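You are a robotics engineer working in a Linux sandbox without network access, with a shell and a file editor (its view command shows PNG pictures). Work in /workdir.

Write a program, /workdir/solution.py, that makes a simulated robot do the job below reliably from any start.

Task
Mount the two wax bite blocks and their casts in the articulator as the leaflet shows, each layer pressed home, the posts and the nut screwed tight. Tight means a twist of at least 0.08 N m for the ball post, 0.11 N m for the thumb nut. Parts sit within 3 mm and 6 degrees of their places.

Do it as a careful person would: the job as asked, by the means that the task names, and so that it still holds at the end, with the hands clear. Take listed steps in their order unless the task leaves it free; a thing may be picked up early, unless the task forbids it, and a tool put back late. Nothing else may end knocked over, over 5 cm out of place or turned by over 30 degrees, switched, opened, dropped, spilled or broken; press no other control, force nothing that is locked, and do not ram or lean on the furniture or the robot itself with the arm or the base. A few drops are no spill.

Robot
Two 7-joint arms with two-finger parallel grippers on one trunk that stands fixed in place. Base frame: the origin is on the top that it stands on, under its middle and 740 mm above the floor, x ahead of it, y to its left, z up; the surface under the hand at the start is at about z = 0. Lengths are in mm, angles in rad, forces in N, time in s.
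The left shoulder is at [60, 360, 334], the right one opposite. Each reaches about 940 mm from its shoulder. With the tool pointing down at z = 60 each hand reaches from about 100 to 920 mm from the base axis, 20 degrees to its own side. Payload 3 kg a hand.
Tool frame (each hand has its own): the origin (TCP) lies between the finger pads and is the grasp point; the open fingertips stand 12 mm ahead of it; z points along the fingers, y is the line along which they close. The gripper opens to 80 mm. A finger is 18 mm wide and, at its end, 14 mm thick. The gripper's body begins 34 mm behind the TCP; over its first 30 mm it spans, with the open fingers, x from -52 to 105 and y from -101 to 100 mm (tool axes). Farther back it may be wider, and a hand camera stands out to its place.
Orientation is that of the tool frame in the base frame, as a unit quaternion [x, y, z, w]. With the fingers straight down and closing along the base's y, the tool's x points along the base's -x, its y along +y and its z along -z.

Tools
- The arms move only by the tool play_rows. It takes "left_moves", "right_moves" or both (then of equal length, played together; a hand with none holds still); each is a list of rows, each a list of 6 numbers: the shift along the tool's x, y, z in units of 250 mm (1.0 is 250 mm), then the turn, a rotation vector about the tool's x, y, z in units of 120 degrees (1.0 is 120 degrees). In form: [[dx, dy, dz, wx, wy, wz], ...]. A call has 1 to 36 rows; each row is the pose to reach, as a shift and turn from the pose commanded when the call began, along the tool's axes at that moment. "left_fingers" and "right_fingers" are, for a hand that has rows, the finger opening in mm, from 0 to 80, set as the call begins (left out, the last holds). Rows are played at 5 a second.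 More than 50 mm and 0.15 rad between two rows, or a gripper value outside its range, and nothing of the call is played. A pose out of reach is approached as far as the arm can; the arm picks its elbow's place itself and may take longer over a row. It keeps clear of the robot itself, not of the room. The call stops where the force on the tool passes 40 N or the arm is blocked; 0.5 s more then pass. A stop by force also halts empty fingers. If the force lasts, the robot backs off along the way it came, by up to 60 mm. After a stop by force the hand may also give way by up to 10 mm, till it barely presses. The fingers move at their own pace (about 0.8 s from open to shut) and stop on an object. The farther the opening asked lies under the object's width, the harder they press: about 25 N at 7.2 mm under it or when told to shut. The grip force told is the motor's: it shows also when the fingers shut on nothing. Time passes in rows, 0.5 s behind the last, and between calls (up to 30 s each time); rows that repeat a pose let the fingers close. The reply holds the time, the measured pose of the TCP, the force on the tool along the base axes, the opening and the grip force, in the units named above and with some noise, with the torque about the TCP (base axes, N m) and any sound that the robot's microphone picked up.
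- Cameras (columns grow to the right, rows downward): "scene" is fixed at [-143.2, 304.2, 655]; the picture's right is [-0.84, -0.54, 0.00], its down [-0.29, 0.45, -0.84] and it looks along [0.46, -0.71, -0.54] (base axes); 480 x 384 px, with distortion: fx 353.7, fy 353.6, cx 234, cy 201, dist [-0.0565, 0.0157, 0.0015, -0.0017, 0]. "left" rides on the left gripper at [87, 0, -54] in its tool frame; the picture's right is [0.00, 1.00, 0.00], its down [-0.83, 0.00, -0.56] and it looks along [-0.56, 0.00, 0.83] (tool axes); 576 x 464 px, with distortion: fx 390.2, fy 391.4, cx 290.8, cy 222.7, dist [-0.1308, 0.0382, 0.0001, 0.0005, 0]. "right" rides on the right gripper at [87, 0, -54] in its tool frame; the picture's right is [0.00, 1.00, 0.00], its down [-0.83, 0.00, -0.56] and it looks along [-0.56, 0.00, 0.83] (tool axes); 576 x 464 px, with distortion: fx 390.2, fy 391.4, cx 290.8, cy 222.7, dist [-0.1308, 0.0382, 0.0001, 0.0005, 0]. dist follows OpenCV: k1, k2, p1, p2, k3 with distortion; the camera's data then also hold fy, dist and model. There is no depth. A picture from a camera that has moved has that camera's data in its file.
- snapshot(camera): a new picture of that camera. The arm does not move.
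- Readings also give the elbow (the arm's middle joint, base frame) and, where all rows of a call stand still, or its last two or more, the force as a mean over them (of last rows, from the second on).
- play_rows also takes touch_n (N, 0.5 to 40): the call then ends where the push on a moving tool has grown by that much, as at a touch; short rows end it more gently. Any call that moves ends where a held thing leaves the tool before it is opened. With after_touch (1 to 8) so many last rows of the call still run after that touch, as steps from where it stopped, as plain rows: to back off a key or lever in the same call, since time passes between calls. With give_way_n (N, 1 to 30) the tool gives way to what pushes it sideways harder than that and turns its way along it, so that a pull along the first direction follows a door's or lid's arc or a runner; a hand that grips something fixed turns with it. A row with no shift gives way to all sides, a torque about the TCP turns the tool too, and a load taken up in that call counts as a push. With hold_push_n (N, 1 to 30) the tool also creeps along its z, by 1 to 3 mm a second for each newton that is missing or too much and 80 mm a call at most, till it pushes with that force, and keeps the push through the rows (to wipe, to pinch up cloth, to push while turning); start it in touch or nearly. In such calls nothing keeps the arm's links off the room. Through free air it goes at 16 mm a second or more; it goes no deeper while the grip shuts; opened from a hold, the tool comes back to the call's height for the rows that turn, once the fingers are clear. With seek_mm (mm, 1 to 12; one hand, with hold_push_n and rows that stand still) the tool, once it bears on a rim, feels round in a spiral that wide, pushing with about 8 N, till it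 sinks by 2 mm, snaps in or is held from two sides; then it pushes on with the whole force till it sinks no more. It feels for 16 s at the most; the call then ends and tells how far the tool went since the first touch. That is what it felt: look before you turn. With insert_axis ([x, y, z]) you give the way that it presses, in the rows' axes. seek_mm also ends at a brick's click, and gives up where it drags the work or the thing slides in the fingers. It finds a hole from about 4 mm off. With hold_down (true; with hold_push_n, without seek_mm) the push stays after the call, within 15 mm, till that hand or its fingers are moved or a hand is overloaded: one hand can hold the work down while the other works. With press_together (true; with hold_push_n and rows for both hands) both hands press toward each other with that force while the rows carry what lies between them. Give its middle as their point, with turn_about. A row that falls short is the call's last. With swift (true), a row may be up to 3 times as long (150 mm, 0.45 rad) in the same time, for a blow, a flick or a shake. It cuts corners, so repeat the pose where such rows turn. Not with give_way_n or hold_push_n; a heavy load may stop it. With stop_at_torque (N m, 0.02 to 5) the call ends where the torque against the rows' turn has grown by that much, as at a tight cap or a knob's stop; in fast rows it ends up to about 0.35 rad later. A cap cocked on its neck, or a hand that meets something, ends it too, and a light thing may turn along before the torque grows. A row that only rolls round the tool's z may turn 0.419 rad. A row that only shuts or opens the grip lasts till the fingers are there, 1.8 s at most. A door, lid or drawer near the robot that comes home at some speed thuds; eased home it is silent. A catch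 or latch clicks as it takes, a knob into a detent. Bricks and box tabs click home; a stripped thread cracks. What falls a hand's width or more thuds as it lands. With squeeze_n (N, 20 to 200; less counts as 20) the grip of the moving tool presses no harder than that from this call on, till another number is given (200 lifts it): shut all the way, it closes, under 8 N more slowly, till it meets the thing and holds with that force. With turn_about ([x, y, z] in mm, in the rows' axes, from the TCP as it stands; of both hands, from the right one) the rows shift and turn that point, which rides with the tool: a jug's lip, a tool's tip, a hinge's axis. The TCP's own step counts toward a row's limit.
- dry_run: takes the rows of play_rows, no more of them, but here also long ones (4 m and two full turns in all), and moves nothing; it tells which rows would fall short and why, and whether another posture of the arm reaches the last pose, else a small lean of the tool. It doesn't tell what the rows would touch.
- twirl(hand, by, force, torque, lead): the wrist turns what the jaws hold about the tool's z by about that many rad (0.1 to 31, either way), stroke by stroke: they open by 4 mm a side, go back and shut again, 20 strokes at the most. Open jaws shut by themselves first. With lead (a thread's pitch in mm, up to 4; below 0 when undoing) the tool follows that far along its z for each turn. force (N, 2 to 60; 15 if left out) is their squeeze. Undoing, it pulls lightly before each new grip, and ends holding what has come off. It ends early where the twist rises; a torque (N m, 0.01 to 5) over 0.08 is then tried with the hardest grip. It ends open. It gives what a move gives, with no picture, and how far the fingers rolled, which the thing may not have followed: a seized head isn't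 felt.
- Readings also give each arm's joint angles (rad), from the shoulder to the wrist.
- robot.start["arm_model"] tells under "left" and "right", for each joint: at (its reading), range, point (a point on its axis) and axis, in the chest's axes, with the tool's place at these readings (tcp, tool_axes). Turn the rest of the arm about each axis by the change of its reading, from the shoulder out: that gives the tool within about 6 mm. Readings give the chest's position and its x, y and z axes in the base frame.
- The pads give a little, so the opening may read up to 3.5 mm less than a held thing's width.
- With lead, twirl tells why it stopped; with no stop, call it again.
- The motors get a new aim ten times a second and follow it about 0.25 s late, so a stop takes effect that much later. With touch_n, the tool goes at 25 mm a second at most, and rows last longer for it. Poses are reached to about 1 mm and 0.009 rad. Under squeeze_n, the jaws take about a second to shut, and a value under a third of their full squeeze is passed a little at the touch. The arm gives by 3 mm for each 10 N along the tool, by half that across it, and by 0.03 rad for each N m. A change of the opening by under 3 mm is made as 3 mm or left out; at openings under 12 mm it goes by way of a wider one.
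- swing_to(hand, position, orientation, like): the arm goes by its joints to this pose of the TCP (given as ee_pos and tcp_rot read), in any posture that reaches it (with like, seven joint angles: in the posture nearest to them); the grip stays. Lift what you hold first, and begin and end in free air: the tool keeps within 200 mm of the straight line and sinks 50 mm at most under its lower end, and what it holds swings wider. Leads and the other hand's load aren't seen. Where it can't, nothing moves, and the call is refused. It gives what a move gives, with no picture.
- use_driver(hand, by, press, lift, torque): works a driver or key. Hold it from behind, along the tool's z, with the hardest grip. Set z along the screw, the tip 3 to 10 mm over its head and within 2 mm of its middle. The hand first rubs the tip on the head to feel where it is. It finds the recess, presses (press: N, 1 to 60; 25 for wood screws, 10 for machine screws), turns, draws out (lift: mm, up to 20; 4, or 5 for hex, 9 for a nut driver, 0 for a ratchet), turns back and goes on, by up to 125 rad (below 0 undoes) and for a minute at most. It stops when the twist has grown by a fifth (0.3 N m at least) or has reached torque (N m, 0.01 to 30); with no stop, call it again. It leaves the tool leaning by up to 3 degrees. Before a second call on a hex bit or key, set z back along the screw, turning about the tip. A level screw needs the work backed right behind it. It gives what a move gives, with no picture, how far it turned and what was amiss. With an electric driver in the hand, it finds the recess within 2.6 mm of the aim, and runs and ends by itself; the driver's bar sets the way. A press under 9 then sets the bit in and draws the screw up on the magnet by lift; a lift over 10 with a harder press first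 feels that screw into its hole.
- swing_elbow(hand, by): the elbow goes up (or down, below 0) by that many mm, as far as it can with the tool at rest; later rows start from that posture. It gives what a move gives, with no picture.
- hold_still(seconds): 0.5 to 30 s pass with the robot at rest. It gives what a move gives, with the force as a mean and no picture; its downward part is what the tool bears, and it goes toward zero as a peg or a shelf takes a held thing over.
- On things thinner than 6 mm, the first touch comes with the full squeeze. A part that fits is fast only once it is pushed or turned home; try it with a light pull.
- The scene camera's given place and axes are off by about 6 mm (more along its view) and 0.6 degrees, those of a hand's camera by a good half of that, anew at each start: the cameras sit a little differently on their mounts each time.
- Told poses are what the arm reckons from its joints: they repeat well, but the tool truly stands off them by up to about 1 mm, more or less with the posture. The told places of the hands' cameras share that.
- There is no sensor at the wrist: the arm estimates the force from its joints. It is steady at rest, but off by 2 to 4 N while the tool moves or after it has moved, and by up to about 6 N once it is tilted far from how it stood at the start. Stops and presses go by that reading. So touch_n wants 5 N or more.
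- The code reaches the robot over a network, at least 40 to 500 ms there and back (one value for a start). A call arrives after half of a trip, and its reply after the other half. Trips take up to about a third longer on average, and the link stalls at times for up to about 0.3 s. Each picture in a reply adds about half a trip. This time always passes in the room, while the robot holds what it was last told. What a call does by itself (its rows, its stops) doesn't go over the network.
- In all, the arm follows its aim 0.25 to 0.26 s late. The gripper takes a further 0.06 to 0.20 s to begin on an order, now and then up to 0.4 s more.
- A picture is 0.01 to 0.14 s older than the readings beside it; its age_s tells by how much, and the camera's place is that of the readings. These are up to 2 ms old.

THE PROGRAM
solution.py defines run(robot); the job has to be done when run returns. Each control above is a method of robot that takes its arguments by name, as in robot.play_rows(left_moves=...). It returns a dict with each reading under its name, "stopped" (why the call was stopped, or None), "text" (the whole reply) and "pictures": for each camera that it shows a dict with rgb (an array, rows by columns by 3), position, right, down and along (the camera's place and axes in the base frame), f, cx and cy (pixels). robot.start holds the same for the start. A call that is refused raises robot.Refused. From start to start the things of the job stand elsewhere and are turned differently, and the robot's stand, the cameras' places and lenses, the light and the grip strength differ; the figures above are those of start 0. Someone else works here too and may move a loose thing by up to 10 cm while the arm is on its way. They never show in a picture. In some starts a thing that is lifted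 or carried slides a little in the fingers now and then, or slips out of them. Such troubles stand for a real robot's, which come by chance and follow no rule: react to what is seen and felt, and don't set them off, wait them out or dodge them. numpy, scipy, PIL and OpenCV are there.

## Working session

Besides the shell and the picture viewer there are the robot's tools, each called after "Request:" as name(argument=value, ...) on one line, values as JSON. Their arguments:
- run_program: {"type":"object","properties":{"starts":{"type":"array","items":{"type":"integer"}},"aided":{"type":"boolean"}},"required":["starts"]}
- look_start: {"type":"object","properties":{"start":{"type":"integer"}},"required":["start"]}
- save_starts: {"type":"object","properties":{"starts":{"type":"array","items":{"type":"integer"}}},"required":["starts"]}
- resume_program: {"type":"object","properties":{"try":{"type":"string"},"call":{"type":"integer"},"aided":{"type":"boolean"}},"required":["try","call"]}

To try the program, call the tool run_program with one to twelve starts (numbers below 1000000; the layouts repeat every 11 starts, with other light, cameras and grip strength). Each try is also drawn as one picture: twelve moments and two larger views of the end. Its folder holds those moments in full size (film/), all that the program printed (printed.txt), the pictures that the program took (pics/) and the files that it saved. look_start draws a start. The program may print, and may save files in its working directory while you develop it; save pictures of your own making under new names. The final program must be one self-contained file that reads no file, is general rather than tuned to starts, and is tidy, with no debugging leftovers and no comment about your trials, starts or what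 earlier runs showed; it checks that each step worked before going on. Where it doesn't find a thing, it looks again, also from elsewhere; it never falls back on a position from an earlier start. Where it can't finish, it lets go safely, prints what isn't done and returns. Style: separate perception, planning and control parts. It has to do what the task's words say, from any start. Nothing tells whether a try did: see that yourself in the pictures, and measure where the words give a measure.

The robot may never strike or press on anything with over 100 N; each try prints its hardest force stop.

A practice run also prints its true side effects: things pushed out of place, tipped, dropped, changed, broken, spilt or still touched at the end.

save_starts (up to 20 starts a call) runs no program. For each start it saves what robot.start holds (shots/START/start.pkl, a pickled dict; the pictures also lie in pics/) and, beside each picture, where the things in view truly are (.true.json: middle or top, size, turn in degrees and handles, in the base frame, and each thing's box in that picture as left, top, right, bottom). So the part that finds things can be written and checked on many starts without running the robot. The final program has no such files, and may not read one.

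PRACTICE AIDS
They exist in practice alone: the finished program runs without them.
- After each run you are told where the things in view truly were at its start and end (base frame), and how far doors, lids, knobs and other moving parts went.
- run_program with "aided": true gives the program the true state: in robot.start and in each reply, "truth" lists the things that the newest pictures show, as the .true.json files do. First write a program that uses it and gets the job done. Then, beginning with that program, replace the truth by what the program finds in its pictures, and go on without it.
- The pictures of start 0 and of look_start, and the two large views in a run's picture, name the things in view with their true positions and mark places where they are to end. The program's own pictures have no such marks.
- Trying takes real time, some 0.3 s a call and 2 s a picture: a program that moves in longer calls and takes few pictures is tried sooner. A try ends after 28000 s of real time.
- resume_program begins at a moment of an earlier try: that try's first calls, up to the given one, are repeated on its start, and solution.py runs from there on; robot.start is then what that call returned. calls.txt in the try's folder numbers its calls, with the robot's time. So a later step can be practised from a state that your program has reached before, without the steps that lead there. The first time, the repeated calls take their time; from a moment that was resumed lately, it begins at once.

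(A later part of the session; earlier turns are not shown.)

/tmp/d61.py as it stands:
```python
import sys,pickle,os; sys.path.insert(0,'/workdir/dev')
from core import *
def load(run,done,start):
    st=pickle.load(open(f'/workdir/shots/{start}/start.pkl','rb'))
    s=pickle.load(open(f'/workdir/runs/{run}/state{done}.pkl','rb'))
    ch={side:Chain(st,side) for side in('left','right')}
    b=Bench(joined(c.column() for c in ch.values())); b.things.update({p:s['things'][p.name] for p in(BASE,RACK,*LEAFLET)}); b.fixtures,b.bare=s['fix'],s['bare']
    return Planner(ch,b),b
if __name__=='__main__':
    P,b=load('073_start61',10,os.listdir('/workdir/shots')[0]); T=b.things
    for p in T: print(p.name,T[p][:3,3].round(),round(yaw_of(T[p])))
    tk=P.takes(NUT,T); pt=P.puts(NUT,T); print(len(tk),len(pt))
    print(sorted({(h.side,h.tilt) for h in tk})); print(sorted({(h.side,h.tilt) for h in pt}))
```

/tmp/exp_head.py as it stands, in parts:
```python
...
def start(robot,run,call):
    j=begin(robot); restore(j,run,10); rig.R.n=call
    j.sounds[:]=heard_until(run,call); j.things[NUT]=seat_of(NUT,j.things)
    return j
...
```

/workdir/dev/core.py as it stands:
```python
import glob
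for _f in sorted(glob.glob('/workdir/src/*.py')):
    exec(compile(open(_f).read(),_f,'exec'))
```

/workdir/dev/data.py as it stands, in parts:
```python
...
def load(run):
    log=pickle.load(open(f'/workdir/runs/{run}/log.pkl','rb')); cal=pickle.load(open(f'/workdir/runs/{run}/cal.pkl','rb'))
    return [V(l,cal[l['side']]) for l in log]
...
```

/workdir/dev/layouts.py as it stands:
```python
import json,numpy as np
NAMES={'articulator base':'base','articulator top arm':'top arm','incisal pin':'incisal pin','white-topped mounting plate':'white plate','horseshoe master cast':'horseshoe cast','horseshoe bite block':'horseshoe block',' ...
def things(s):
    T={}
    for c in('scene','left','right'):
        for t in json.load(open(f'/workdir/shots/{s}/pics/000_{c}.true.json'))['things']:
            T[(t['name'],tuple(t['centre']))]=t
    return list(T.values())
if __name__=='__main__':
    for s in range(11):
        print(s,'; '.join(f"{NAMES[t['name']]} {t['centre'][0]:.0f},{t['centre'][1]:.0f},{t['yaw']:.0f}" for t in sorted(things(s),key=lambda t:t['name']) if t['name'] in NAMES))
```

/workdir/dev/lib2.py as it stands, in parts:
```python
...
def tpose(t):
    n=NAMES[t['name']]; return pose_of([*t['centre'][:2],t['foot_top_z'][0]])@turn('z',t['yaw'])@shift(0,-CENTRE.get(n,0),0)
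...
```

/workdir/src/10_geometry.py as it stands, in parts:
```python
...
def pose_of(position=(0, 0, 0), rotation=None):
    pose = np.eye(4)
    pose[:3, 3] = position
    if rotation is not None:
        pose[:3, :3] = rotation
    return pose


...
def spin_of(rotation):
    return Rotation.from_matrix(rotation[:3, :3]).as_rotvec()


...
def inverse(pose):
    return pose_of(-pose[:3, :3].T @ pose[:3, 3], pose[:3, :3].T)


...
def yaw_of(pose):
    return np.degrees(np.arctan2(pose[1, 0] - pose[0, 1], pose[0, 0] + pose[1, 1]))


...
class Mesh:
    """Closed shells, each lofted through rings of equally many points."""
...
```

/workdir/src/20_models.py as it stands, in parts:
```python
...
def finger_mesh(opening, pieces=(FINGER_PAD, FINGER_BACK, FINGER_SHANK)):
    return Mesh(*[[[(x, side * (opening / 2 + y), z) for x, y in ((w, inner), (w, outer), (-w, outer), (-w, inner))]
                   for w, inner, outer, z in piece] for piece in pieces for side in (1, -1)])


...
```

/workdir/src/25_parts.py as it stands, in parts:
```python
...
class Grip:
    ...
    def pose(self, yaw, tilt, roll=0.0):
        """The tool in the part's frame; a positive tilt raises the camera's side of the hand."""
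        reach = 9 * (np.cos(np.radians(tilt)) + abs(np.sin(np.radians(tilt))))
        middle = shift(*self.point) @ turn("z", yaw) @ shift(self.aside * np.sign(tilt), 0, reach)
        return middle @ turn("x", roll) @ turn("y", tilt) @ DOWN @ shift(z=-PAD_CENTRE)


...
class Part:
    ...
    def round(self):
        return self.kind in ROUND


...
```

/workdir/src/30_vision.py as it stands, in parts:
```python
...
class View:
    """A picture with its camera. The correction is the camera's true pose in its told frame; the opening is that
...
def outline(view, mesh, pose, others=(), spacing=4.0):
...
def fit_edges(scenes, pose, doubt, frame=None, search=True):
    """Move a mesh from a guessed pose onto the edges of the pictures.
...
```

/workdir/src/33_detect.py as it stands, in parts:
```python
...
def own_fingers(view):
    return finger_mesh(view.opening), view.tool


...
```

View /tmp/a.png

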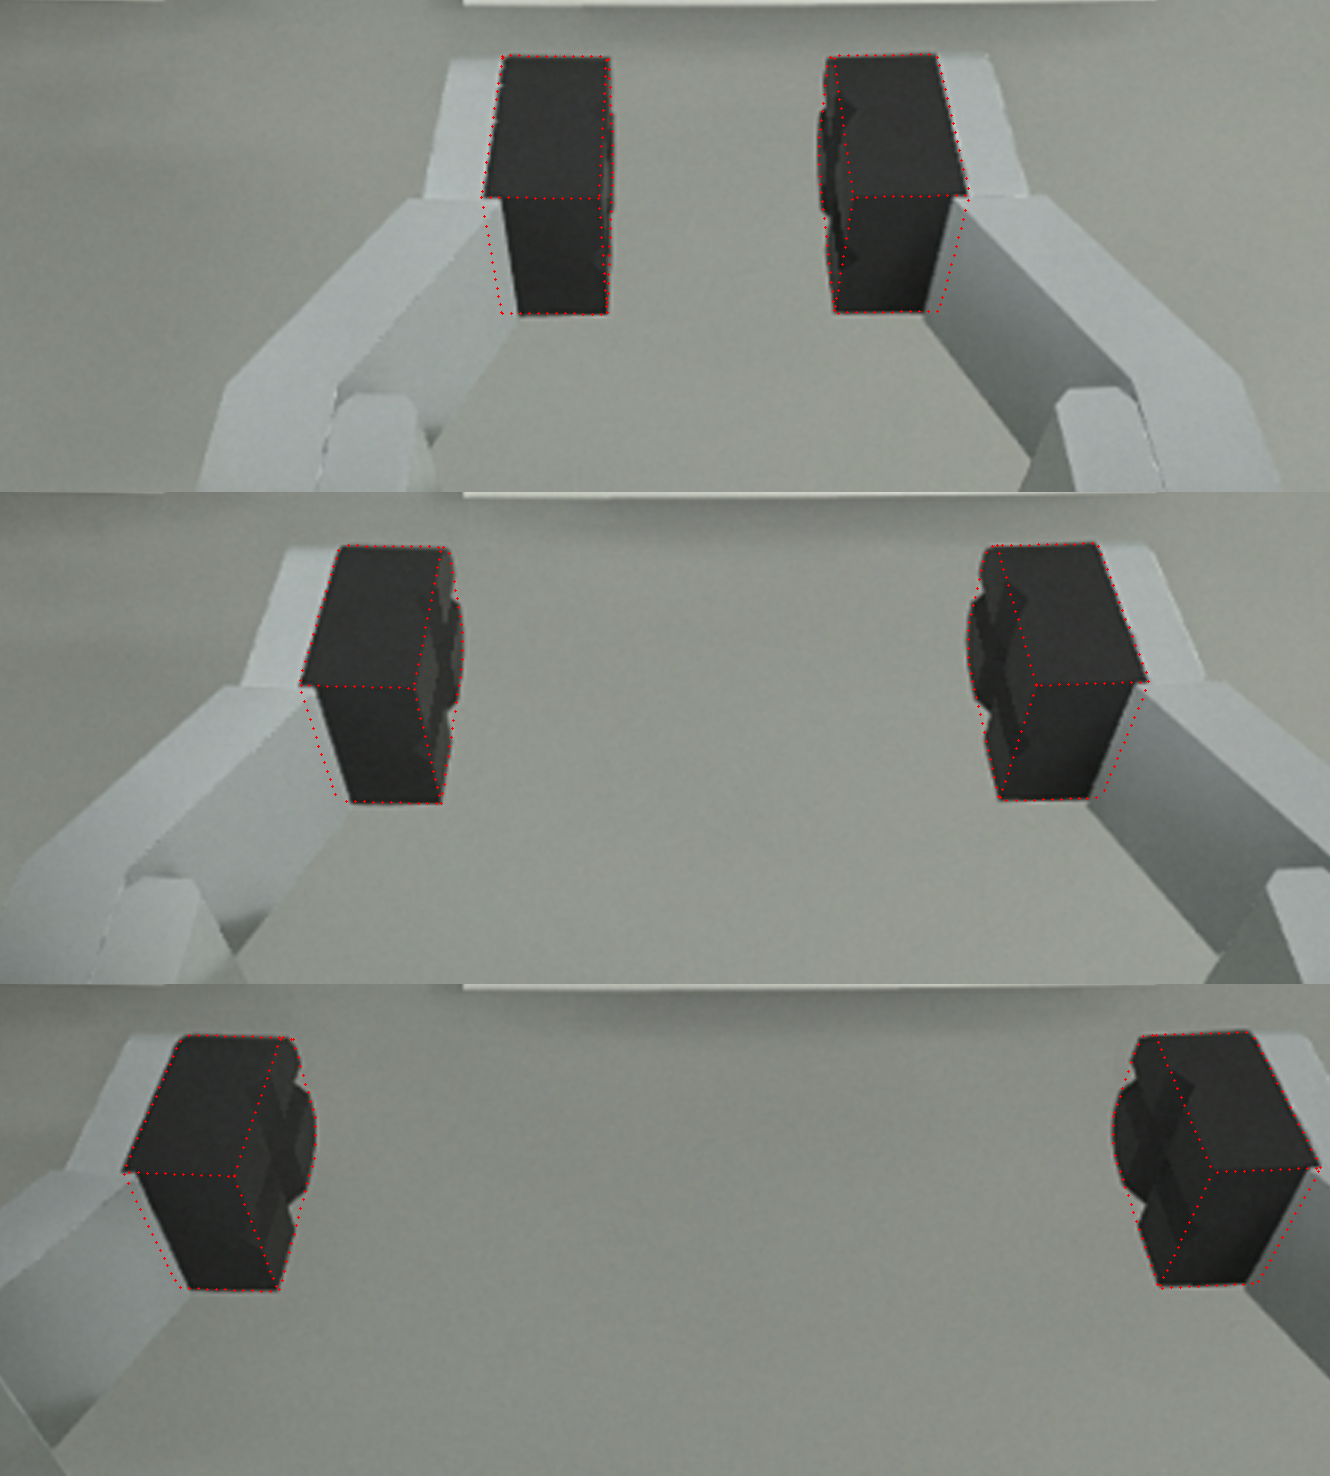

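```bash
cd /workdir; head -60 runs/101_start124/trace.txt | cut -c1-220; cat /tmp/lr.py; ls /tmp/*.py; grep -i "base" runs/101_start124/*.txt | grep -v trace | head -5 | cut -c1-400
```

```text
[10 16s]      fit camera_correction s=0.67 n=749 d=[ 0.3 -0.3  0.1 -0.1 -0.2 -0. ]
[16 25s]      fit camera_correction s=0.67 n=798 d=[ 0.1  0.  -0.   0.  -0.1 -0. ]
[16 25s] survey ()
[29 43s] towards_room . -> <articulator base inf - > - @None>
[29 43s] ===== white-topped plate
[29 43s] towards_mounting white-topped plate . -> <white-topped plate 0.0 l w58 y0 t0 r0 > l w58 y0 t0 r0 @[ 305.  -161.3   14.   -95.6    0. ]>
[29 43s] take white-topped plate l w58 y0 t0 r0
[34 79s]      fit locate s=0.79 n=372 d=[ 3.5 -0.5 -3.4  0.   0.   3.5]
[37 86s]    grasp w=57.9 f=40.0
[40 91s] put_on l w58 y0 t0 r0
[41 91s]      fit measure_held s=0.71 n=492 d=[ 3.1 -0.2 -2.8  0.6  0.3 -0.3]
[43 94s]      fit measure_held s=0.71 n=493 d=[ 0.   0.  -0.  -0.1 -0.  -0. ]
[43 94s]      fit locate_group s=0.71 n=594 d=[ 4.9  2.2 -2.6 -0.   0.  -0.2]
[46 98s]    ! stopped in row 4 (left hand): the force on the tool changed by as much as was asked; the commanded pose now lies on the row's line, as far along as the tool got
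[56 111s]    press over floor 11.0:2(1) 10.9:6(2) 10.9:7(2) 11.1:7(1) 11.1:11(2) 11.1:14(2) 11.1:14(2) 11.0:16(2) 11.0:18(1) 10.9:21(3)
[57 113s] lower [ 306.5 -168.8   23.7   33.1  179.3] -> 7.87
[59 114s]      fit measure_held s=0.70 n=492 d=[ 0.   0.  -0.3 -0.1  0.8 -0.1]
[59 114s]      fit measure_held s=0.70 n=492 d=[-0.1  0.  -4.3 -0.1  0.8 -0.1]
[59 114s]      fit measure_held s=0.42 n=478 d=[ 1.1 -0.3  1.9  0.1 -3.5  0.7]
[59 114s]      fit measure_held s=0.43 n=478 d=[ 1.3 -0.2 -2.1  0.1 -3.5  0.7]
[59 114s]      fit measure_held s=0.41 n=472 d=[ 1.3 -0.1 -5.5 -0.5 -2.7  0. ]
[59 114s]      fit measure_held s=0.33 n=454 d=[-1.3  0.6 -5.2 -2.1 -0.7 -0.4]
[59 114s]      fit measure_held s=0.26 n=435 d=[ 0.2 -0.2 -3.5  1.8  2.2  1.7]
[61 116s]      fit measure_held s=0.72 n=492 d=[ 0.1  0.  -0.  -0.   0.1 -0.1]
[61 116s]      fit locate_group s=0.69 n=588 d=[ 0.1 -0.1 -2.4 -0.1  0.  -0. ]
[64 120s]    ! stopped in row 4 (left hand): the force on the tool changed by as much as was asked; the commanded pose now lies on the row's line, as far along as the tool got
[73 132s]    press over floor 10.7:2(1) 10.7:5(1) 10.7:7(2) 10.7:8(1) 10.7:12(1) 10.7:14(2) 10.7:15(1) 10.8:19(2) 10.7:23(4)
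[74 134s] lower [ 306.4 -169.    23.6  -52.1  178.7] -> 7.68
[75 135s] SETBACK the white-topped plate does not go down onto its seat
[75 135s] come_clear
[76 137s] set_down [ 158.4 -110.3   -2.2  -81.     0. ] l w58 y0 t0 r0
[81 142s]      fit measure_held s=0.70 n=493 d=[ 0.   0.  -0.2  0.2  0.3  0. ]
[85 149s]    press over floor 6.6:1(0) 6.5:3(0) 6.5:6(1)
[89 158s] survey ()
[103 176s] ===== white-topped plate
[103 176s] towards_mounting white-topped plate . -> <white-topped plate 0.0 l w58 y0 t0 r0 > l w58 y0 t0 r0 @[ 304.9 -161.1   13.2  -95.6    0. ]>
[103 176s] take white-topped plate l w58 y0 t0 r0
[108 211s]      fit locate s=0.79 n=370 d=[ 3.5 -0.1 -3.8  0.   0.   4.5]
[111 218s]    grasp w=57.9 f=40.0
[114 223s] put_on l w58 y0 t0 r0
[115 223s]      fit measure_held s=0.71 n=493 d=[ 2.6  0.2 -2.8  0.4  0.4  0.1]
[117 226s]      fit measure_held s=0.72 n=493 d=[ 0.   0.  -0.  -0.1 -0.1  0. ]
[117 226s]      fit locate_group s=0.69 n=584 d=[ 5.1  2.3 -2.7 -0.1  0.  -0.2]
[129 242s]    press over floor 10.9:2(1) 10.9:5(3) 10.9:6(2) 10.9:8(1) 10.9:12(4) 10.9:12(2) 10.8:20(4) 10.7:20(2) 10.6:20(3)
[130 243s] lower [ 306.5 -168.8   23.9   27.6  179.7] -> 7.59
[132 244s]      fit measure_held s=0.68 n=492 d=[ 0.   0.  -0.4  0.1  0.6  0. ]
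[132 244s]      fit measure_held s=0.68 n=493 d=[-0.   0.  -4.4  0.1  0.6  0. ]
[132 244s]      fit measure_held s=0.39 n=477 d=[ 1.1 -0.   2.4 -0.6 -2.7 -0.2]
[132 244s]      fit measure_held s=0.38 n=473 d=[ 1.3 -0.1 -1.4 -0.5 -2.4 -0.1]
[132 244s]      fit measure_held s=0.39 n=471 d=[ 1.1 -0.2 -4.3  0.  -1.   0.7]
[132 244s]      fit measure_held s=0.29 n=447 d=[-2.  -0.7 -3.5  0.7  0.8 -0.3]
[132 244s]      fit measure_held s=0.26 n=434 d=[ 0.4 -0.2 -3.6  1.3  2.4  1.5]
[134 246s]      fit measure_held s=0.69 n=493 d=[ 0.1 -0.  -0.  -0.   0.1 -0. ]
[134 246s]      fit measure_held s=0.69 n=492 d=[ 0.  0. -4. -0.  0. -0.]
[134 246s]      fit measure_held s=0.69 n=492 d=[ 0.  0. -8. -0.  0. -0.]
[134 246s]      fit measure_held s=0.32 n=468 d=[ 1.  -0.1  0.6 -0.6 -0.2 -0.1]
[134 246s]      fit measure_held s=0.32 n=467 d=[ 1.  -0.1 -3.3 -0.5 -0.2 -0.1]
[134 246s]      fit measure_held s=0.27 n=429 d=[ 0.6 -0.4  0.8  1.6  1.8  1.9]
[134 246s]      fit measure_held s=0.28 n=426 d=[-0.4 -0.1 -1.  -0.5  5.3 -0.9]
[134 246s]      fit locate_group s=0.66 n=599 d=[-0.  -0.  -2.7 -0.   0.   0. ]
import sys; sys.path.insert(0,'/tmp')
from d61 import *
def fmt(h): return f'{h.side[0]} w{h.grip.width:.0f}{"a" if h.grip.aside else ""} y{h.yaw:.0f} t{h.tilt} r{h.roll:.0f}' if h else '-'
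if __name__=='__main__':
    P,b=load('079_start60',7,'5'); T=b.things
    for p in T: print(p.name,T[p][:3,3].round(),round(yaw_of(T[p])),round(lean_of(T[p])))
    part=LEAFLET[7]
    print(T[part].round(2))
    hs=[h for h in P.holds(part,part.grips) if abs((T[part]@h.pose)[2,1])<0.08]
    print(len(hs),sorted({(h.yaw,h.tilt) for h in hs if h.tilt in FOR_LYING}))
    tk=P.takes(part,T); pt=P.puts(part,T); print(len(tk),len(pt))
    print([(fmt(h),round(c,1)) for h,c in tk.items()]); print(sorted({(h.side,h.tilt) for h in pt}))
/tmp/a.py
/tmp/c.py
/tmp/cal.py
/tmp/cal2.py
/tmp/col.py
/tmp/d.py
/tmp/d100.py
/tmp/d61.py
/tmp/drops.py
/tmp/e.py
/tmp/e1.py
/tmp/ed1.py
/tmp/ev.py
/tmp/ev2.py
/tmp/exp_head.py
/tmp/feas.py
/tmp/fg.py
/tmp/g.py
/tmp/k.py
/tmp/lr.py
/tmp/lr2.py
/tmp/lv.py
/tmp/ly.py
/tmp/m.py
/tmp/mc.py
/tmp/mc2.py
/tmp/mc3.py
/tmp/mv.py
/tmp/next.py
/tmp/nut.py
/tmp/o.py
/tmp/p.py
/tmp/pe.py
/tmp/pi.py
/tmp/pi2.py
/tmp/pin.py
/tmp/pin2.py
/tmp/pin3.py
/tmp/pin4.py
/tmp/pr.py
/tmp/pv.py
/tmp/r.py
/tmp/rt.py
/tmp/rt2.py
/tmp/snd.py
/tmp/sp.py
/tmp/st.py
/tmp/sv.py
/tmp/t1.py
/tmp/t2.py
/tmp/tr.py
/tmp/tw.py
/tmp/unused.py
/tmp/v.py
/tmp/w.py
/tmp/w2.py
/tmp/why2.py
```

Request:
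save_starts(starts=[124])

```text
shots/124: start.pkl, pics/000_scene.true.json, pics/000_right.true.json, pics/000_left.true.json
```

```bash
cd /workdir; cat > /tmp/cal3.py <<'E'
import sys,pickle,glob,json; sys.path.insert(0,'/workdir/dev')
from core import *
from PIL import Image
np.set_printoptions(precision=2,suppress=True,linewidth=200)
L=pickle.load(open('/tmp/cal_124.pkl','rb'))
for f in glob.glob('/workdir/shots/124/pics/*.true.json'):
    j=json.load(open(f)); j=j if isinstance(j,list) else j.get('things',j)
    for t in j:
        if 'base' in str(t)[:60] or 'white' in str(t)[:70]: print(str(t)[:250])
ims=[]
for e in L[12:17]:
    v=View(e['pic'],e['cor'],e['w']); print(e['n'],v.tool[:3,3],v.focal,v.centre,v.lens)
    im=cv2.resize(v.rgb.astype(np.uint8),None,fx=1.6,fy=1.6,interpolation=cv2.INTER_CUBIC)
    for who,lofts,g,p,s,h in e['fits'][:2]:
        m=Mesh(*lofts); hid=[(Mesh(*l),q) for l,q in h]
        f=fit_edges([(v,m,hid)],p,(2,2,2,2,2,2),search=False)
        print('  ',who,s.__round__(2),p[:3,3],round(yaw_of(p),1),'free',round(f.support,2),f.pose[:3,3],np.degrees(f.pose[:2,2]))
        for q in outline(v,m,p,hid,spacing=3).pixels: cv2.circle(im,tuple(int(x) for x in (q+.5)*1.6),1,(255,0,0),-1)
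    ims.append(im)
Image.fromarray(np.vstack([np.hstack(ims[:2]),np.hstack(ims[2:4])])).save('/tmp/a.png')
E
python3 /tmp/cal3.py
```

```text
{'name': 'articulator base', 'centre': [302.0, -163.0, 12.0], 'size': [132.0, 170.0, 23.0], 'yaw': -96.0, 'tilt': 0, 'foot_top_z': [0.0, 23.0], 'box': [210, 142, 258, 205]}
{'name': 'white-topped mounting plate', 'centre': [158.0, -108.0, 13.0], 'size': [70.0, 58.0, 25.0], 'yaw': -81.0, 'tilt': 0, 'foot_top_z': [0.0, 25.0], 'box': [198, 213, 223, 235]}
{'name': 'articulator base', 'centre': [302.0, -163.0, 12.0], 'size': [132.0, 170.0, 23.0], 'yaw': -96.0, 'tilt': 0, 'foot_top_z': [0.0, 23.0]}
{'name': 'white-topped mounting plate', 'centre': [158.0, -108.0, 13.0], 'size': [70.0, 58.0, 25.0], 'yaw': -81.0, 'tilt': 0, 'foot_top_z': [0.0, 25.0]}
{'name': 'articulator base', 'centre': [302.0, -163.0, 12.0], 'size': [132.0, 170.0, 23.0], 'yaw': -96.0, 'tilt': 0, 'foot_top_z': [0.0, 23.0]}
{'name': 'white-topped mounting plate', 'centre': [158.0, -108.0, 13.0], 'size': [70.0, 58.0, 25.0], 'yaw': -81.0, 'tilt': 0, 'foot_top_z': [0.0, 25.0]}
34 [ 159.48 -110.25   64.54] [390.2 391.4] [290.8 222.7] [-0.13  0.04  0.    0.    0.  ]
   locate 0.79 [ 158.36 -110.25   -2.18] -81.0 free 0.8 [ 158.46 -110.49   -2.54] [-0.34  0.15]
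41 [ 304.67 -164.     63.61] [390.2 391.4] [290.8 222.7] [-0.13  0.04  0.    0.    0.  ]
   measure_held 0.71 [ 304.63 -161.51   50.44] -95.0 free 0.72 [ 304.62 -161.48   50.47] [ 0.91 -0.43]
43 [ 304.58 -166.79   37.31] [390.2 391.4] [290.8 222.7] [-0.13  0.04  0.    0.    0.  ]
   measure_held 0.71 [ 304.84 -164.27   24.17] -95.5 free 0.71 [ 304.84 -164.27   24.17] [-0.23 -0.42]
   locate_group 0.71 [ 306.72 -166.41   -2.43] -95.8 free 0.53 [ 306.83 -166.46   -2.49] [0.2  0.07]
59 [ 306.33 -169.21   26.16] [390.2 391.4] [290.8 222.7] [-0.13  0.04  0.    0.    0.  ]
   measure_held 0.7 [ 306.55 -166.58   13.3 ] -95.4 free 0.7 [ 306.56 -166.58   13.3 ] [ 0.06 -0.78]
   measure_held 0.7 [ 306.55 -166.59   13.29] -95.4 free 0.7 [ 306.56 -166.58   13.3 ] [ 0.06 -0.78]
61 [ 305.92 -171.73   34.15] [390.2 391.4] [290.8 222.7] [-0.13  0.04  0.    0.    0.  ]
   measure_held 0.72 [ 306.15 -169.14   21.3 ] -95.3 free 0.72 [ 306.15 -169.14   21.3 ] [ 0.03 -0.37]
   locate_group 0.69 [ 306.65 -166.48   -2.24] -95.8 free 0.5 [ 306.76 -166.5    -2.31] [0.2  0.02]
```

View /tmp/a.png

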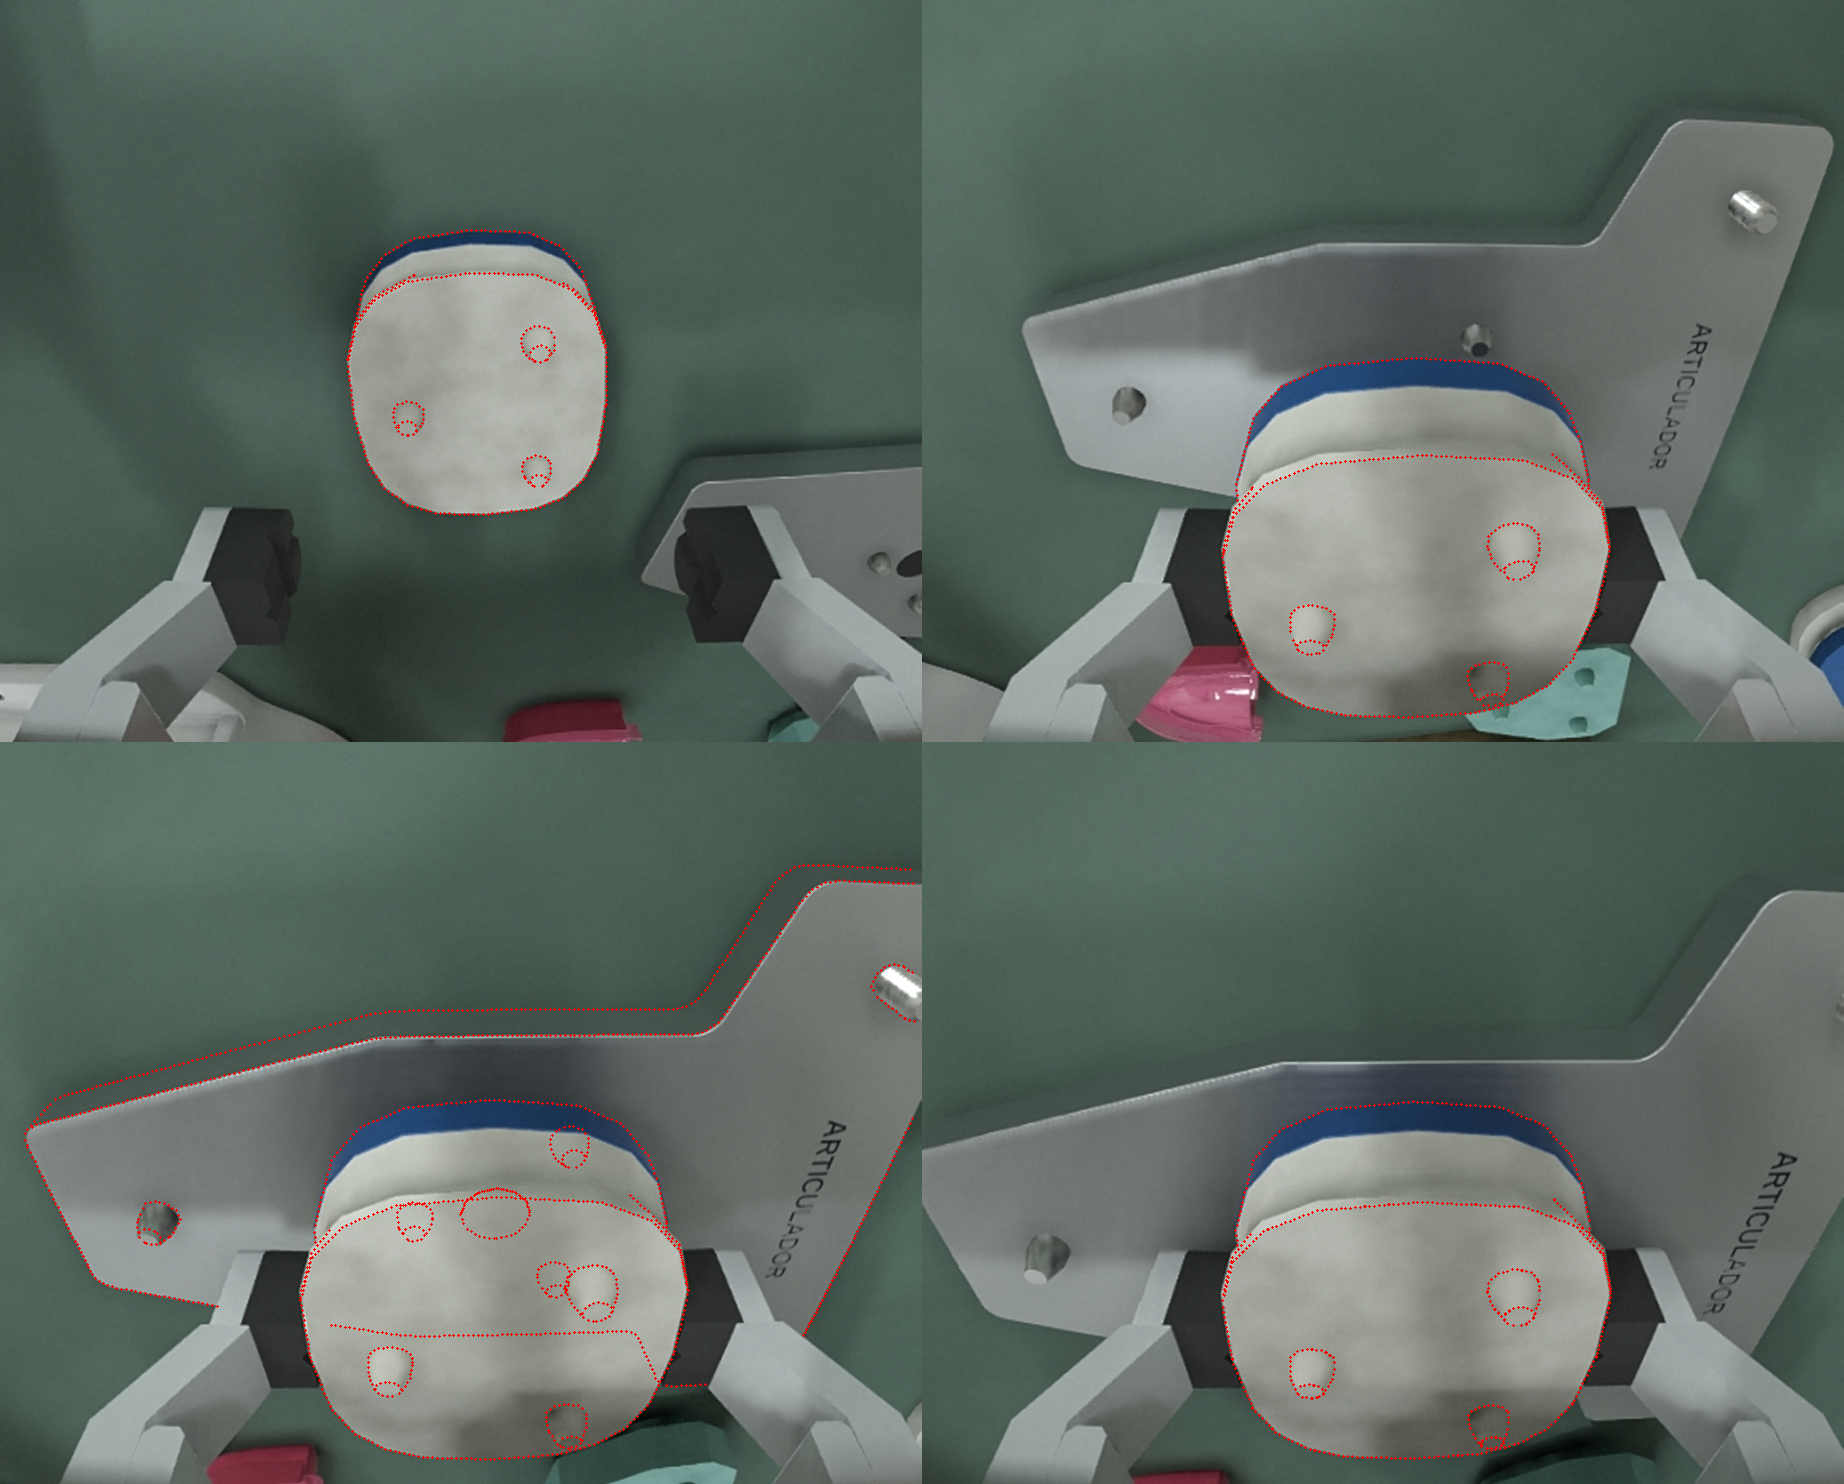

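```bash
cd /workdir; cat > /tmp/cal4.py <<'E'
import sys,pickle,glob,json; sys.path.insert(0,'/workdir/dev')
from core import *
np.set_printoptions(precision=2,suppress=True,linewidth=200)
for f in sorted(glob.glob('/tmp/cal_1*.pkl')):
    L=pickle.load(open(f,'rb')); p=L[0]['pic']; q=L[3]['pic']
    print(f[-7:-4],[round(p[k],1) for k in('f','fy','cx','cy')],np.round(p['dist'][:2],3),[round(q[k],1) for k in('f','fy','cx','cy')],[ (x[0][:8],x[3][2,3].round(1)) for e in L for x in e['fits'] if x[0] in('locate','locate_group') and x[3][2,3]<5][:6])
s=pickle.load(open('shots/124/start.pkl','rb')); print({k:v for k,v in s['pictures']['left'].items() if k!='rgb'}); print(s['text'][:1500])
E
python3 /tmp/cal4.py
```

```text
103 [390.2, 391.4, 290.8, 222.7] [-0.13  0.04] [390.2, 391.4, 290.8, 222.7] [('locate', np.float64(-0.1)), ('locate', np.float64(0.3)), ('locate', np.float64(0.5)), ('locate', np.float64(0.4)), ('locate', np.float64(1.4))]
110 [390.2, 391.4, 290.8, 222.7] [-0.13  0.04] [390.2, 391.4, 290.8, 222.7] [('locate', np.float64(0.0)), ('locate', np.float64(0.4)), ('locate', np.float64(0.7)), ('locate', np.float64(0.7)), ('locate', np.float64(1.3))]
111 [390.2, 391.4, 290.8, 222.7] [-0.13  0.04] [390.2, 391.4, 290.8, 222.7] [('locate', np.float64(0.1)), ('locate', np.float64(0.7)), ('locate', np.float64(0.6))]
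112 [390.2, 391.4, 290.8, 222.7] [-0.13  0.04] [390.2, 391.4, 290.8, 222.7] [('locate', np.float64(0.0)), ('locate', np.float64(0.6)), ('locate', np.float64(0.6))]
113 [390.2, 391.4, 290.8, 222.7] [-0.13  0.04] [390.2, 391.4, 290.8, 222.7] [('locate', np.float64(-1.3))]
114 [390.2, 391.4, 290.8, 222.7] [-0.13  0.04] [390.2, 391.4, 290.8, 222.7] [('locate', np.float64(-0.2)), ('locate', np.float64(0.5)), ('locate', np.float64(0.4)), ('locate', np.float64(0.6)), ('locate', np.float64(1.1))]
115 [390.2, 391.4, 290.8, 222.7] [-0.13  0.04] [390.2, 391.4, 290.8, 222.7] [('locate', np.float64(0.1)), ('locate', np.float64(1.1)), ('locate', np.float64(0.5))]
118 [390.2, 391.4, 290.8, 222.7] [-0.13  0.04] [390.2, 391.4, 290.8, 222.7] [('locate', np.float64(0.1)), ('locate', np.float64(0.3)), ('locate', np.float64(0.5)), ('locate', np.float64(0.6)), ('locate', np.float64(1.4))]
119 [390.2, 391.4, 290.8, 222.7] [-0.13  0.04] [390.2, 391.4, 290.8, 222.7] [('locate', np.float64(-0.1)), ('locate_g', np.float64(-0.1)), ('locate_g', np.float64(-0.3)), ('locate_g', np.float64(-0.6)), ('locate_g', np.float64(-0.8)), ('locate', np.float64(0.3))]
120 [390.2, 391.4, 290.8, 222.7] [-0.13  0.04] [390.2, 391.4, 290.8, 222.7] [('locate', np.float64(0.2)), ('locate_g', np.float64(-0.1)), ('locate_g', np.float64(-0.0)), ('locate', np.float64(0.9)), ('locate_g', np.float64(-0.4)), ('locate_g', np.float64(-0.5))]
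121 [390.2, 391.4, 290.8, 222.7] [-0.13  0.04] [390.2, 391.4, 290.8, 222.7] [('locate', np.float64(0.7)), ('locate', np.float64(0.4)), ('locate', np.float64(0.9)), ('locate', np.float64(0.8)), ('locate_g', np.float64(0.8)), ('locate_g', np.float64(0.5))]
122 [390.2, 391.4, 290.8, 222.7] [-0.13  0.04] [390.2, 391.4, 290.8, 222.7] [('locate', np.float64(-0.2)), ('locate_g', np.float64(-0.2)), ('locate_g', np.float64(-0.3)), ('locate', np.float64(1.1)), ('locate_g', np.float64(-0.0)), ('locate_g', np.float64(-0.4))]
123 [390.2, 391.4, 290.8, 222.7] [-0.13  0.04] [390.2, 391.4, 290.8, 222.7] [('locate', np.float64(0.4)), ('locate_g', np.float64(0.3)), ('locate_g', np.float64(0.1)), ('locate', np.float64(0.7))]
124 [390.2, 391.4, 290.8, 222.7] [-0.13  0.04] [390.2, 391.4, 290.8, 222.7] [('locate', np.float64(-2.2)), ('locate_g', np.float64(-2.4)), ('locate_g', np.float64(-2.2))]
125 [390.2, 391.4, 290.8, 222.7] [-0.13  0.04] [390.2, 391.4, 290.8, 222.7] [('locate', np.float64(-0.5)), ('locate', np.float64(-0.1)), ('locate', np.float64(0.0)), ('locate', np.float64(0.4)), ('locate_g', np.float64(-1.1)), ('locate_g', np.float64(-0.6))]
126 [390.2, 391.4, 290.8, 222.7] [-0.13  0.04] [390.2, 391.4, 290.8, 222.7] [('locate', np.float64(-1.0)), ('locate', np.float64(0.0)), ('locate_g', np.float64(-0.2))]
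{'position': array([ 538.7, -116.6,  310.9]), 'right': array([-0.,  1.,  0.]), 'down': array([0.83, 0.  , 0.56]), 'along': array([ 0.56,  0.  , -0.83]), 'f': 390.2, 'cx': 290.8, 'cy': 222.7, 'fy': 391.4, 'dist': array([-0.13,  0.04,  0.  ,  0.  ,  0.  ]), 'model': 'radial', 'age_s': 0.039}
time: 0.0
left_ee_pos: [623.7, -115.5, 259.9]
left_tcp_rot: [-0.001, 1.0, 0.0, 0.0]
left_ft_force: [0.0, 0.0, 0.0]
left_torque: [0.0, 0.0, 0.0]
left_width: 80.0
left_grasp_force: 0.0
left_joint angles: [0.632, 0.677, 0.101, 1.267, -0.068, 1.201, 0.735]
left_elbow: [266.0, 199.0, 528.9]
right_ee_pos: [368.5, -561.3, 252.8]
right_tcp_rot: [-0.001, 1.0, 0.0, 0.0]
right_ft_force: [0.0, 0.0, 0.0]
right_torque: [0.0, 0.0, 0.0]
right_width: 80.0
right_grasp_force: 0.0
right_joint angles: [-0.632, -0.442, 0.056, 2.744, 0.033, 0.841, -0.606]
right_elbow: [13.8, -320.2, 655.2]
chest position: [-0.0, -0.1, 333.9]
chest axes: [[1.0, 0.0004, 0.0], [-0.0004, 1.0, 0.0], [0.0, 0.0, 1.0]]
```

```bash
cd /workdir; cat > /tmp/cal5.py <<'E'
import sys,pickle,glob,json; sys.path.insert(0,'/workdir/dev')
from lib2 import *
np.set_printoptions(precision=2,suppress=True,linewidth=200)
L=pickle.load(open('/tmp/cal_124.pkl','rb'))
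B=tpose({'name': 'articulator base','kind':'base', 'centre': [302.0, -163.0, 12.0], 'size': [132.0, 170.0, 23.0], 'yaw': -96.0, 'tilt': 0, 'foot_top_z': [0.0, 23.0]}); print(B[:3,3])
for e in L[6:22]:
    v=View(e['pic'],e['cor'],e['w'])
    f=fit_edges([(v,BASE.mesh,[own_fingers(v)])],B,(4,4,4,.1,.1,1))
    g=fit_edges([(v,finger_mesh(v.opening,(FINGER_PAD,)),[])],v.tool,(2,2,4,.05,.05,.05),frame=v.camera)
    print(e['n'],e['side'],v.tool[:3,3],round(f.support,2),f.count,f.pose[:3,3],'fingers',e['w'],round(g.support,2),(inverse(v.tool)@g.pose)[:3,3],e['pic']['age_s'])
E
python3 /tmp/cal5.py; sed -n 28,45p runs/101_start124/calls.txt | cut -c1-250
```

```text
[ 306.97 -163.52    0.  ]
18 left [371.21  79.78 352.68] 0.75 276 [ 306.64 -165.29   -3.22] fingers 80.0 0.65 [ 0.16  0.   -0.12] 0.042
20 left [372.2  318.43 352.4 ] 0.0 0 [ 306.97 -163.52    0.  ] fingers 80.0 0.68 [ 0.18 -0.01 -0.14] 0.026
22 left [371.19 558.74 352.72] 0.0 0 [ 306.97 -163.52    0.  ] fingers 80.0 0.69 [ 0.18 -0.01 -0.14] 0.04
25 right [ 371.71 -159.34  355.76] 0.91 240 [ 304.97 -161.38    1.33] fingers 79.7 0.59 [ 0.05  0.07 -0.01] 0.021
27 right [ 372.27 -400.05  356.49] 0.75 281 [ 305.05 -162.31    3.2 ] fingers 79.7 0.67 [ 0.08  0.07 -0.  ] 0.022
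29 right [ 371.74 -640.13  356.11] 0.0 0 [ 306.97 -163.52    0.  ] fingers 79.7 0.69 [ 0.08  0.07 -0.01] 0.032
34 left [ 159.48 -110.25   64.54] 0.83 197 [ 307.4  -166.36   -2.71] fingers 70.1 0.61 [ 0.04 -0.02 -0.06] 0.017
41 left [ 304.67 -164.     63.61] 0.6 797 [ 306.54 -166.41   -2.53] fingers 57.9 0.42 [ 0.02 -0.08  0.01] 0.021
43 left [ 304.58 -166.79   37.31] 0.54 823 [ 306.76 -166.43   -2.46] fingers 57.9 0.45 [ 0.06 -0.08 -0.02] 0.031
59 left [ 306.33 -169.21   26.16] 0.49 812 [ 306.87 -166.78   -2.53] fingers 57.9 0.46 [ 0.08 -0.08 -0.05] 0.038
61 left [ 305.92 -171.73   34.15] 0.5 826 [ 306.7  -166.49   -2.27] fingers 57.9 0.45 [ 0.06 -0.08 -0.03] 0.039
81 left [ 160.39 -113.01   60.2 ] 0.73 210 [ 307.26 -166.33   -3.32] fingers 57.9 0.44 [ 0.19 -0.05 -0.14] 0.037
92 left [371.41  79.56 353.26] 0.75 275 [ 305.97 -164.97   -3.76] fingers 80.0 0.64 [ 0.17 -0.01 -0.13] 0.034
94 left [371.76 319.72 352.53] 0.0 0 [ 306.97 -163.52    0.  ] fingers 80.0 0.68 [ 0.15 -0.02 -0.13] 0.032
96 left [371.29 559.18 352.8 ] 0.0 0 [ 306.97 -163.52    0.  ] fingers 80.0 0.7 [ 0.15 -0.01 -0.13] 0.026
99 right [ 372.39 -158.74  355.85] 0.93 236 [ 305.14 -161.43    1.47] fingers 79.7 0.59 [0.05 0.07 0.  ] 0.018
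28 43.2 s swing_to
29 43.4 s snapshot
30 73.2 s play_rows
31 75.4 s swing_to
32 79.0 s swing_to
33 79.1 s dry_run
34 79.3 s snapshot
35 82.7 s play_rows
36 84.6 s play_rows
37 86.1 s play_rows
38 89.3 s play_rows
39 91.1 s swing_to
40 91.2 s dry_run
41 91.4 s snapshot
42 93.8 s play_rows
43 94.0 s snapshot
44 95.7 s play_rows
45 97.1 s play_rows
```

```bash
cd /workdir; cat > /tmp/cal6.py <<'E'
import sys,pickle,glob,json; sys.path.insert(0,'/workdir/dev')
from lib2 import *
np.set_printoptions(precision=1,suppress=True,linewidth=200)
for f in sorted(glob.glob('shots/*/start.pkl')):
    s=pickle.load(open(f,'rb')); o=[]
    for side in('left','right'):
        T=pose_of(s[side+'_ee_pos'],Rotation.from_quat(s[side+'_tcp_rot']).as_matrix()); v=View(s['pictures'][side],np.eye(4),80); m=inverse(T)@v.camera
        o+=[m[:3,3],np.degrees(spin_of(inverse(CAMERA_MOUNT)@m))]
    print(f.split('/')[1],*o)
E
python3 /tmp/cal6.py; cat src/50_control.py; grep -n "CAMERA_MOUNT\|\.tool\b" src/*.py | cut -c1-170
```

```text
0 [ 85.8  -0.3 -53.9] [ 0.1 -0.  -0. ] [ 86.8   0.9 -54.4] [0.1 0.1 0. ]
1 [ 87.2  -0.1 -53.9] [ 0.1  0.1 -0.1] [ 86.2  -0.8 -54.1] [ 0.1  0.  -0. ]
10 [ 86.1  -0.4 -53.2] [ 0. -0.  0.] [ 86.3   0.4 -53.7] [ 0. -0.  0.]
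124 [ 85.   -0.9 -51. ] [ 0.1  0.1 -0. ] [ 85.9   0.4 -54.2] [ 0.2  0.2 -0. ]
2 [ 85.5   0.1 -54.1] [-0.  0.  0.] [ 87.2   0.6 -54.2] [ 0. -0.  0.]
3 [ 87.2   0.1 -53.9] [-0.  0. -0.] [ 86.1  -0.5 -53.7] [-0.  0. -0.]
4 [ 86.3   0.9 -54.2] [0.1 0.1 0. ] [ 87.7  -0.  -54.2] [0.1 0.  0.1]
40 [ 86.9  -0.3 -53.9] [ 0.  -0.  -0.1] [ 85.5  -0.6 -53.2] [ 0.  -0.  -0.1]
49 [ 86.   -0.5 -53.6] [ 0.   0.  -0.1] [ 86.3   0.6 -53.8] [ 0. -0. -0.]
5 [ 86.2  -0.6 -54. ] [ 0. -0. -0.] [ 86.5   1.  -53.9] [ 0. -0.  0.]
6 [ 87.1   0.3 -53.5] [-0.1  0.  -0. ] [ 86.2  -0.4 -54.2] [-0.1 -0.   0.1]
7 [ 86.2  -0.5 -54. ] [ 0.1 -0.1 -0. ] [ 86.    0.8 -54. ] [ 0.1 -0.  -0. ]
8 [ 87.3   0.7 -54. ] [ 0. -0.  0.] [ 86.6  -0.7 -54.2] [-0. -0.  0.]
9 [ 87.   -0.6 -53.9] [ 0.1 -0.   0. ] [ 85.9  -0.5 -54.2] [0.2 0.  0. ]


# ----------------------------------------------------------------------------------------------
# Control of one arm
# ----------------------------------------------------------------------------------------------

PITCH = 1.0


class Arm:
    def __init__(self, robot, side, sounds):
        self.robot, self.side, self.sounds = robot, side, sounds
        self.chain = Chain(robot.start, side)
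        self.correction, self.mat = np.eye(4), None
        self.note(robot.start)

    def note(self, reply):
        side = self.side
        self.pose = pose_of(reply[f"{side}_ee_pos"], Rotation.from_quat(reply[f"{side}_tcp_rot"]).as_matrix())
        self.joints = np.array(reply[f"{side}_joint angles"])
        self.force = np.array(reply[f"{side}_ft_force"])
        self.opening, self.gripping = reply[f"{side}_width"], reply[f"{side}_grasp_force"] > 5
        self.stopped, self.fell_short = reply.get("stopped"), "out of reach" in reply["text"]

    def call(self, control, **arguments):
        """Use one of the robot's controls, and keep what was heard meanwhile."""
        try:
            reply = control(**arguments)
        except self.robot.Refused as refusal:
            raise Blocked(f"the {self.side} arm refused a call ({refusal})") from None
        self.sounds += re.findall(r"snap|pop|crack|thud", " ".join(re.findall(r"heard:.*", reply["text"])))
        return reply

    def look(self):
        picture = self.call(self.robot.snapshot, camera=self.side)["pictures"][self.side]
        return View(picture, self.correction, self.opening)

    def rows(self, targets, pace, spin_pace):
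        """Rows that lead through the targets in steps of at most pace mm and spin_pace degrees."""
        poses = [self.pose]
        for target in targets:
            start = poses[-1]
            count = int(np.ceil(max(distance(start, target) / pace, angle(start, target) / spin_pace, 1e-6)))
            poses += [between(start, target, (index + 1) / count) for index in range(count)]
        steps = [inverse(self.pose) @ pose for pose in poses[1:]]
        return [[*map(float, step[:3, 3] / 250), *map(float, spin_of(step) / np.radians(120))] for step in steps]

    def play(self, rows, fingers=None, **options):
        options[f"{self.side}_moves"] = rows
        if fingers is not None:
            options[f"{self.side}_fingers"] = float(fingers)
        self.note(self.call(self.robot.play_rows, **options))

    def can_reach(self, *targets):
        reply = self.call(self.robot.dry_run, **{f"{self.side}_moves": self.rows(targets, 1000, 80)})
        return "fall short" not in reply["text"]

    def glide(self, *targets, pace=20.0, spin_pace=7.0, rest=1, **options):
        """Move in straight lines; returns whether the arm ran to the end without a stop."""
        rows = self.rows(targets, pace, spin_pace)
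        if len(rows) + rest > 36:
            return self.glide(*targets, pace=pace * 1.15, spin_pace=min(spin_pace * 1.15, 8.4), rest=rest, **options)
        self.play(rows + rows[-1:] * rest, **options)
        if self.fell_short and (distance(self.pose, targets[-1]) > 2 or angle(self.pose, targets[-1]) > 2):
            self.stopped = self.stopped or "out of reach"
        return not self.stopped

    def arrive(self, target, **options):
        """Move through free air and make sure that the tool is there."""
        self.glide(target, rest=2, **options)
        if not self.stopped and (distance(self.pose, target) > 0.3 or angle(self.pose, target) > 0.25):
            self.glide(target, rest=2)
        if self.stopped or distance(self.pose, target) > 2 or angle(self.pose, target) > 1.5:
            raise Setback(f"the {self.side} hand did not get where it should ({self.stopped or 'out of reach'})")

    def set_fingers(self, opening, **options):
        self.play([[0.0] * 6] * 4, opening, **options)

    def swing(self, joints):
        """Go by the joints; where the robot refuses that, lead the tool along the same way."""
        tools = self.chain.forward(np.linspace(self.joints, joints, 9)[1:])[0]
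        position, orientation = tools[-1, :3, 3], Rotation.from_matrix(tools[-1, :3, :3]).as_quat()
        try:
            self.note(self.call(self.robot.swing_to, hand=self.side, position=position.tolist(),
                                orientation=orientation.tolist(), like=joints.tolist()))
        except Blocked:
            if not self.can_reach(*tools):
                raise Blocked(f"the {self.side} arm cannot get there") from None
            for pair in tools.reshape(-1, 2, 4, 4):
                if not self.glide(*pair):
                    break
        if self.stopped or distance(self.pose, tools[-1]) > 10:
            raise Setback(f"the {self.side} arm was stopped on its way")

    def creep(self, *targets, touch=9.0):
        """Move at a pace at which a touch does no harm; returns whether nothing was touched."""
        return self.glide(*targets, pace=5.0, spin_pace=4.0, rest=2, touch_n=touch)

    def open_to(self, opening):
        for _ in range(3):
            if abs(self.opening - opening) > 2:
                self.set_fingers(opening)

    def grasp(self, squeeze):
        """Shut the fingers and wait until they stand still."""
        for _ in range(4):
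            before = self.opening
            self.set_fingers(0, squeeze_n=squeeze)
            if abs(self.opening - before) < 0.4:
                break

    def press(self, limit, floor, step=1.2, until=lambda: False):
        """Push down step by step, giving way sideways, until the load reaches the limit, the tool is down at the
        floor or the condition holds. Returns the load."""
        unloaded, drift, load = self.force, np.zeros(2), np.zeros(3)
        for _ in range(30):
            aside = np.zeros(2)
            if load[2] > 3.5:
                drift += 0.05 * load[:2]
                aside = np.clip(drift + 0.1 * load[:2], -1, 1)
            self.glide(shift(*aside, -step) @ self.pose, rest=2)
            load = self.force - unloaded
            if self.stopped or load[2] >= limit or self.pose[2, 3] < floor or until():
                break
        return load

    def seek(self, force):
        """Feel round on a rim until the load sinks into the hole below."""
        self.play([[0.0] * 6] * 3, hold_push_n=force, seek_mm=4, insert_axis=(-self.pose[2, :3]).tolist())

    def free_stroke(self, most):
        """The longest screwing stroke for which the wrist has room to spare; without that, a twirl first swings the hand back."""
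        sense = np.sign(self.chain.axes[6] @ self.chain.tool[:3, 2])
        room = np.degrees(max(sense * (self.chain.limits[6] - self.joints[6]))) - 20
        return next((stroke for stroke in (80, 60, 45, 30)
                     if stroke <= min(most, room) and self.can_reach(self.pose @ turn("z", stroke + 10))), 15)

    def twirl(self, degrees, squeeze, torque):
        """One screwing stroke, which ends with the fingers open; returns whether the torque was reached."""
        by = float(np.radians(degrees))
        self.note(self.call(self.robot.twirl, hand=self.side, by=by, force=squeeze, torque=torque, lead=PITCH))
        return "torque asked" in (self.stopped or "")

    def ease(self, load):
        """Take a load off the tool."""
        self.glide(shift(*load / 3.3) @ self.pose, pace=2.0)
src/30_vision.py:7:CAMERA_MOUNT = pose_of((87.0, 0.0, -54.0), Rotation.from_matrix(
src/30_vision.py:19:        self.tool = told @ inverse(CAMERA_MOUNT)
src/33_detect.py:49:    return finger_mesh(view.opening), view.tool
src/35_survey.py:18:    tool, camera = views[0].tool, views[0].camera
src/35_survey.py:24:    return replace(fit, pose=inverse(CAMERA_MOUNT) @ inverse(fit.pose) @ camera)
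src/35_survey.py:38:    scenes, guess = [(view, part.mesh, [own_fingers(view)])], view.tool @ in_hand
src/35_survey.py:39:    fit = fit_widening(scenes, guess, doubt, view.tool)
src/35_survey.py:41:        slid = fit_edges(scenes, above(guess, -slide), np.add(doubt, (0, 0, 1, 0, 1, 0)), view.tool)
src/35_survey.py:45:    return inverse(view.tool) @ fit.pose
src/35_survey.py:50:    line = outline(view, PIN.mesh, view.tool @ in_hand, spacing=1.0)
src/35_survey.py:54:    normals = normals * np.sign(((view.project(apply(view.tool @ in_hand, points))
src/35_survey.py:55:                                  - view.project(apply(view.tool @ in_hand, (0, 0, 8)))) * normals).sum(1, keepdims=True))
src/35_survey.py:58:        profiles = edge_profiles(view, view.project(apply(view.tool @ pose, points)), normals, 7)
src/40_planning.py:20:        self.tool = chest @ pose_of(model["tcp"], Rotation.from_matrix(np.array(model["tool_axes"]).T).as_matrix())
src/40_planning.py:36:        return frame @ self.tool, np.stack(points, 1), np.stack(axes, 1)
src/50_control.py:133:        sense = np.sign(self.chain.axes[6] @ self.chain.tool[:3, 2])
src/60_job.py:112:                joints, strain = arm.chain.postures(camera @ inverse(CAMERA_MOUNT))
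```

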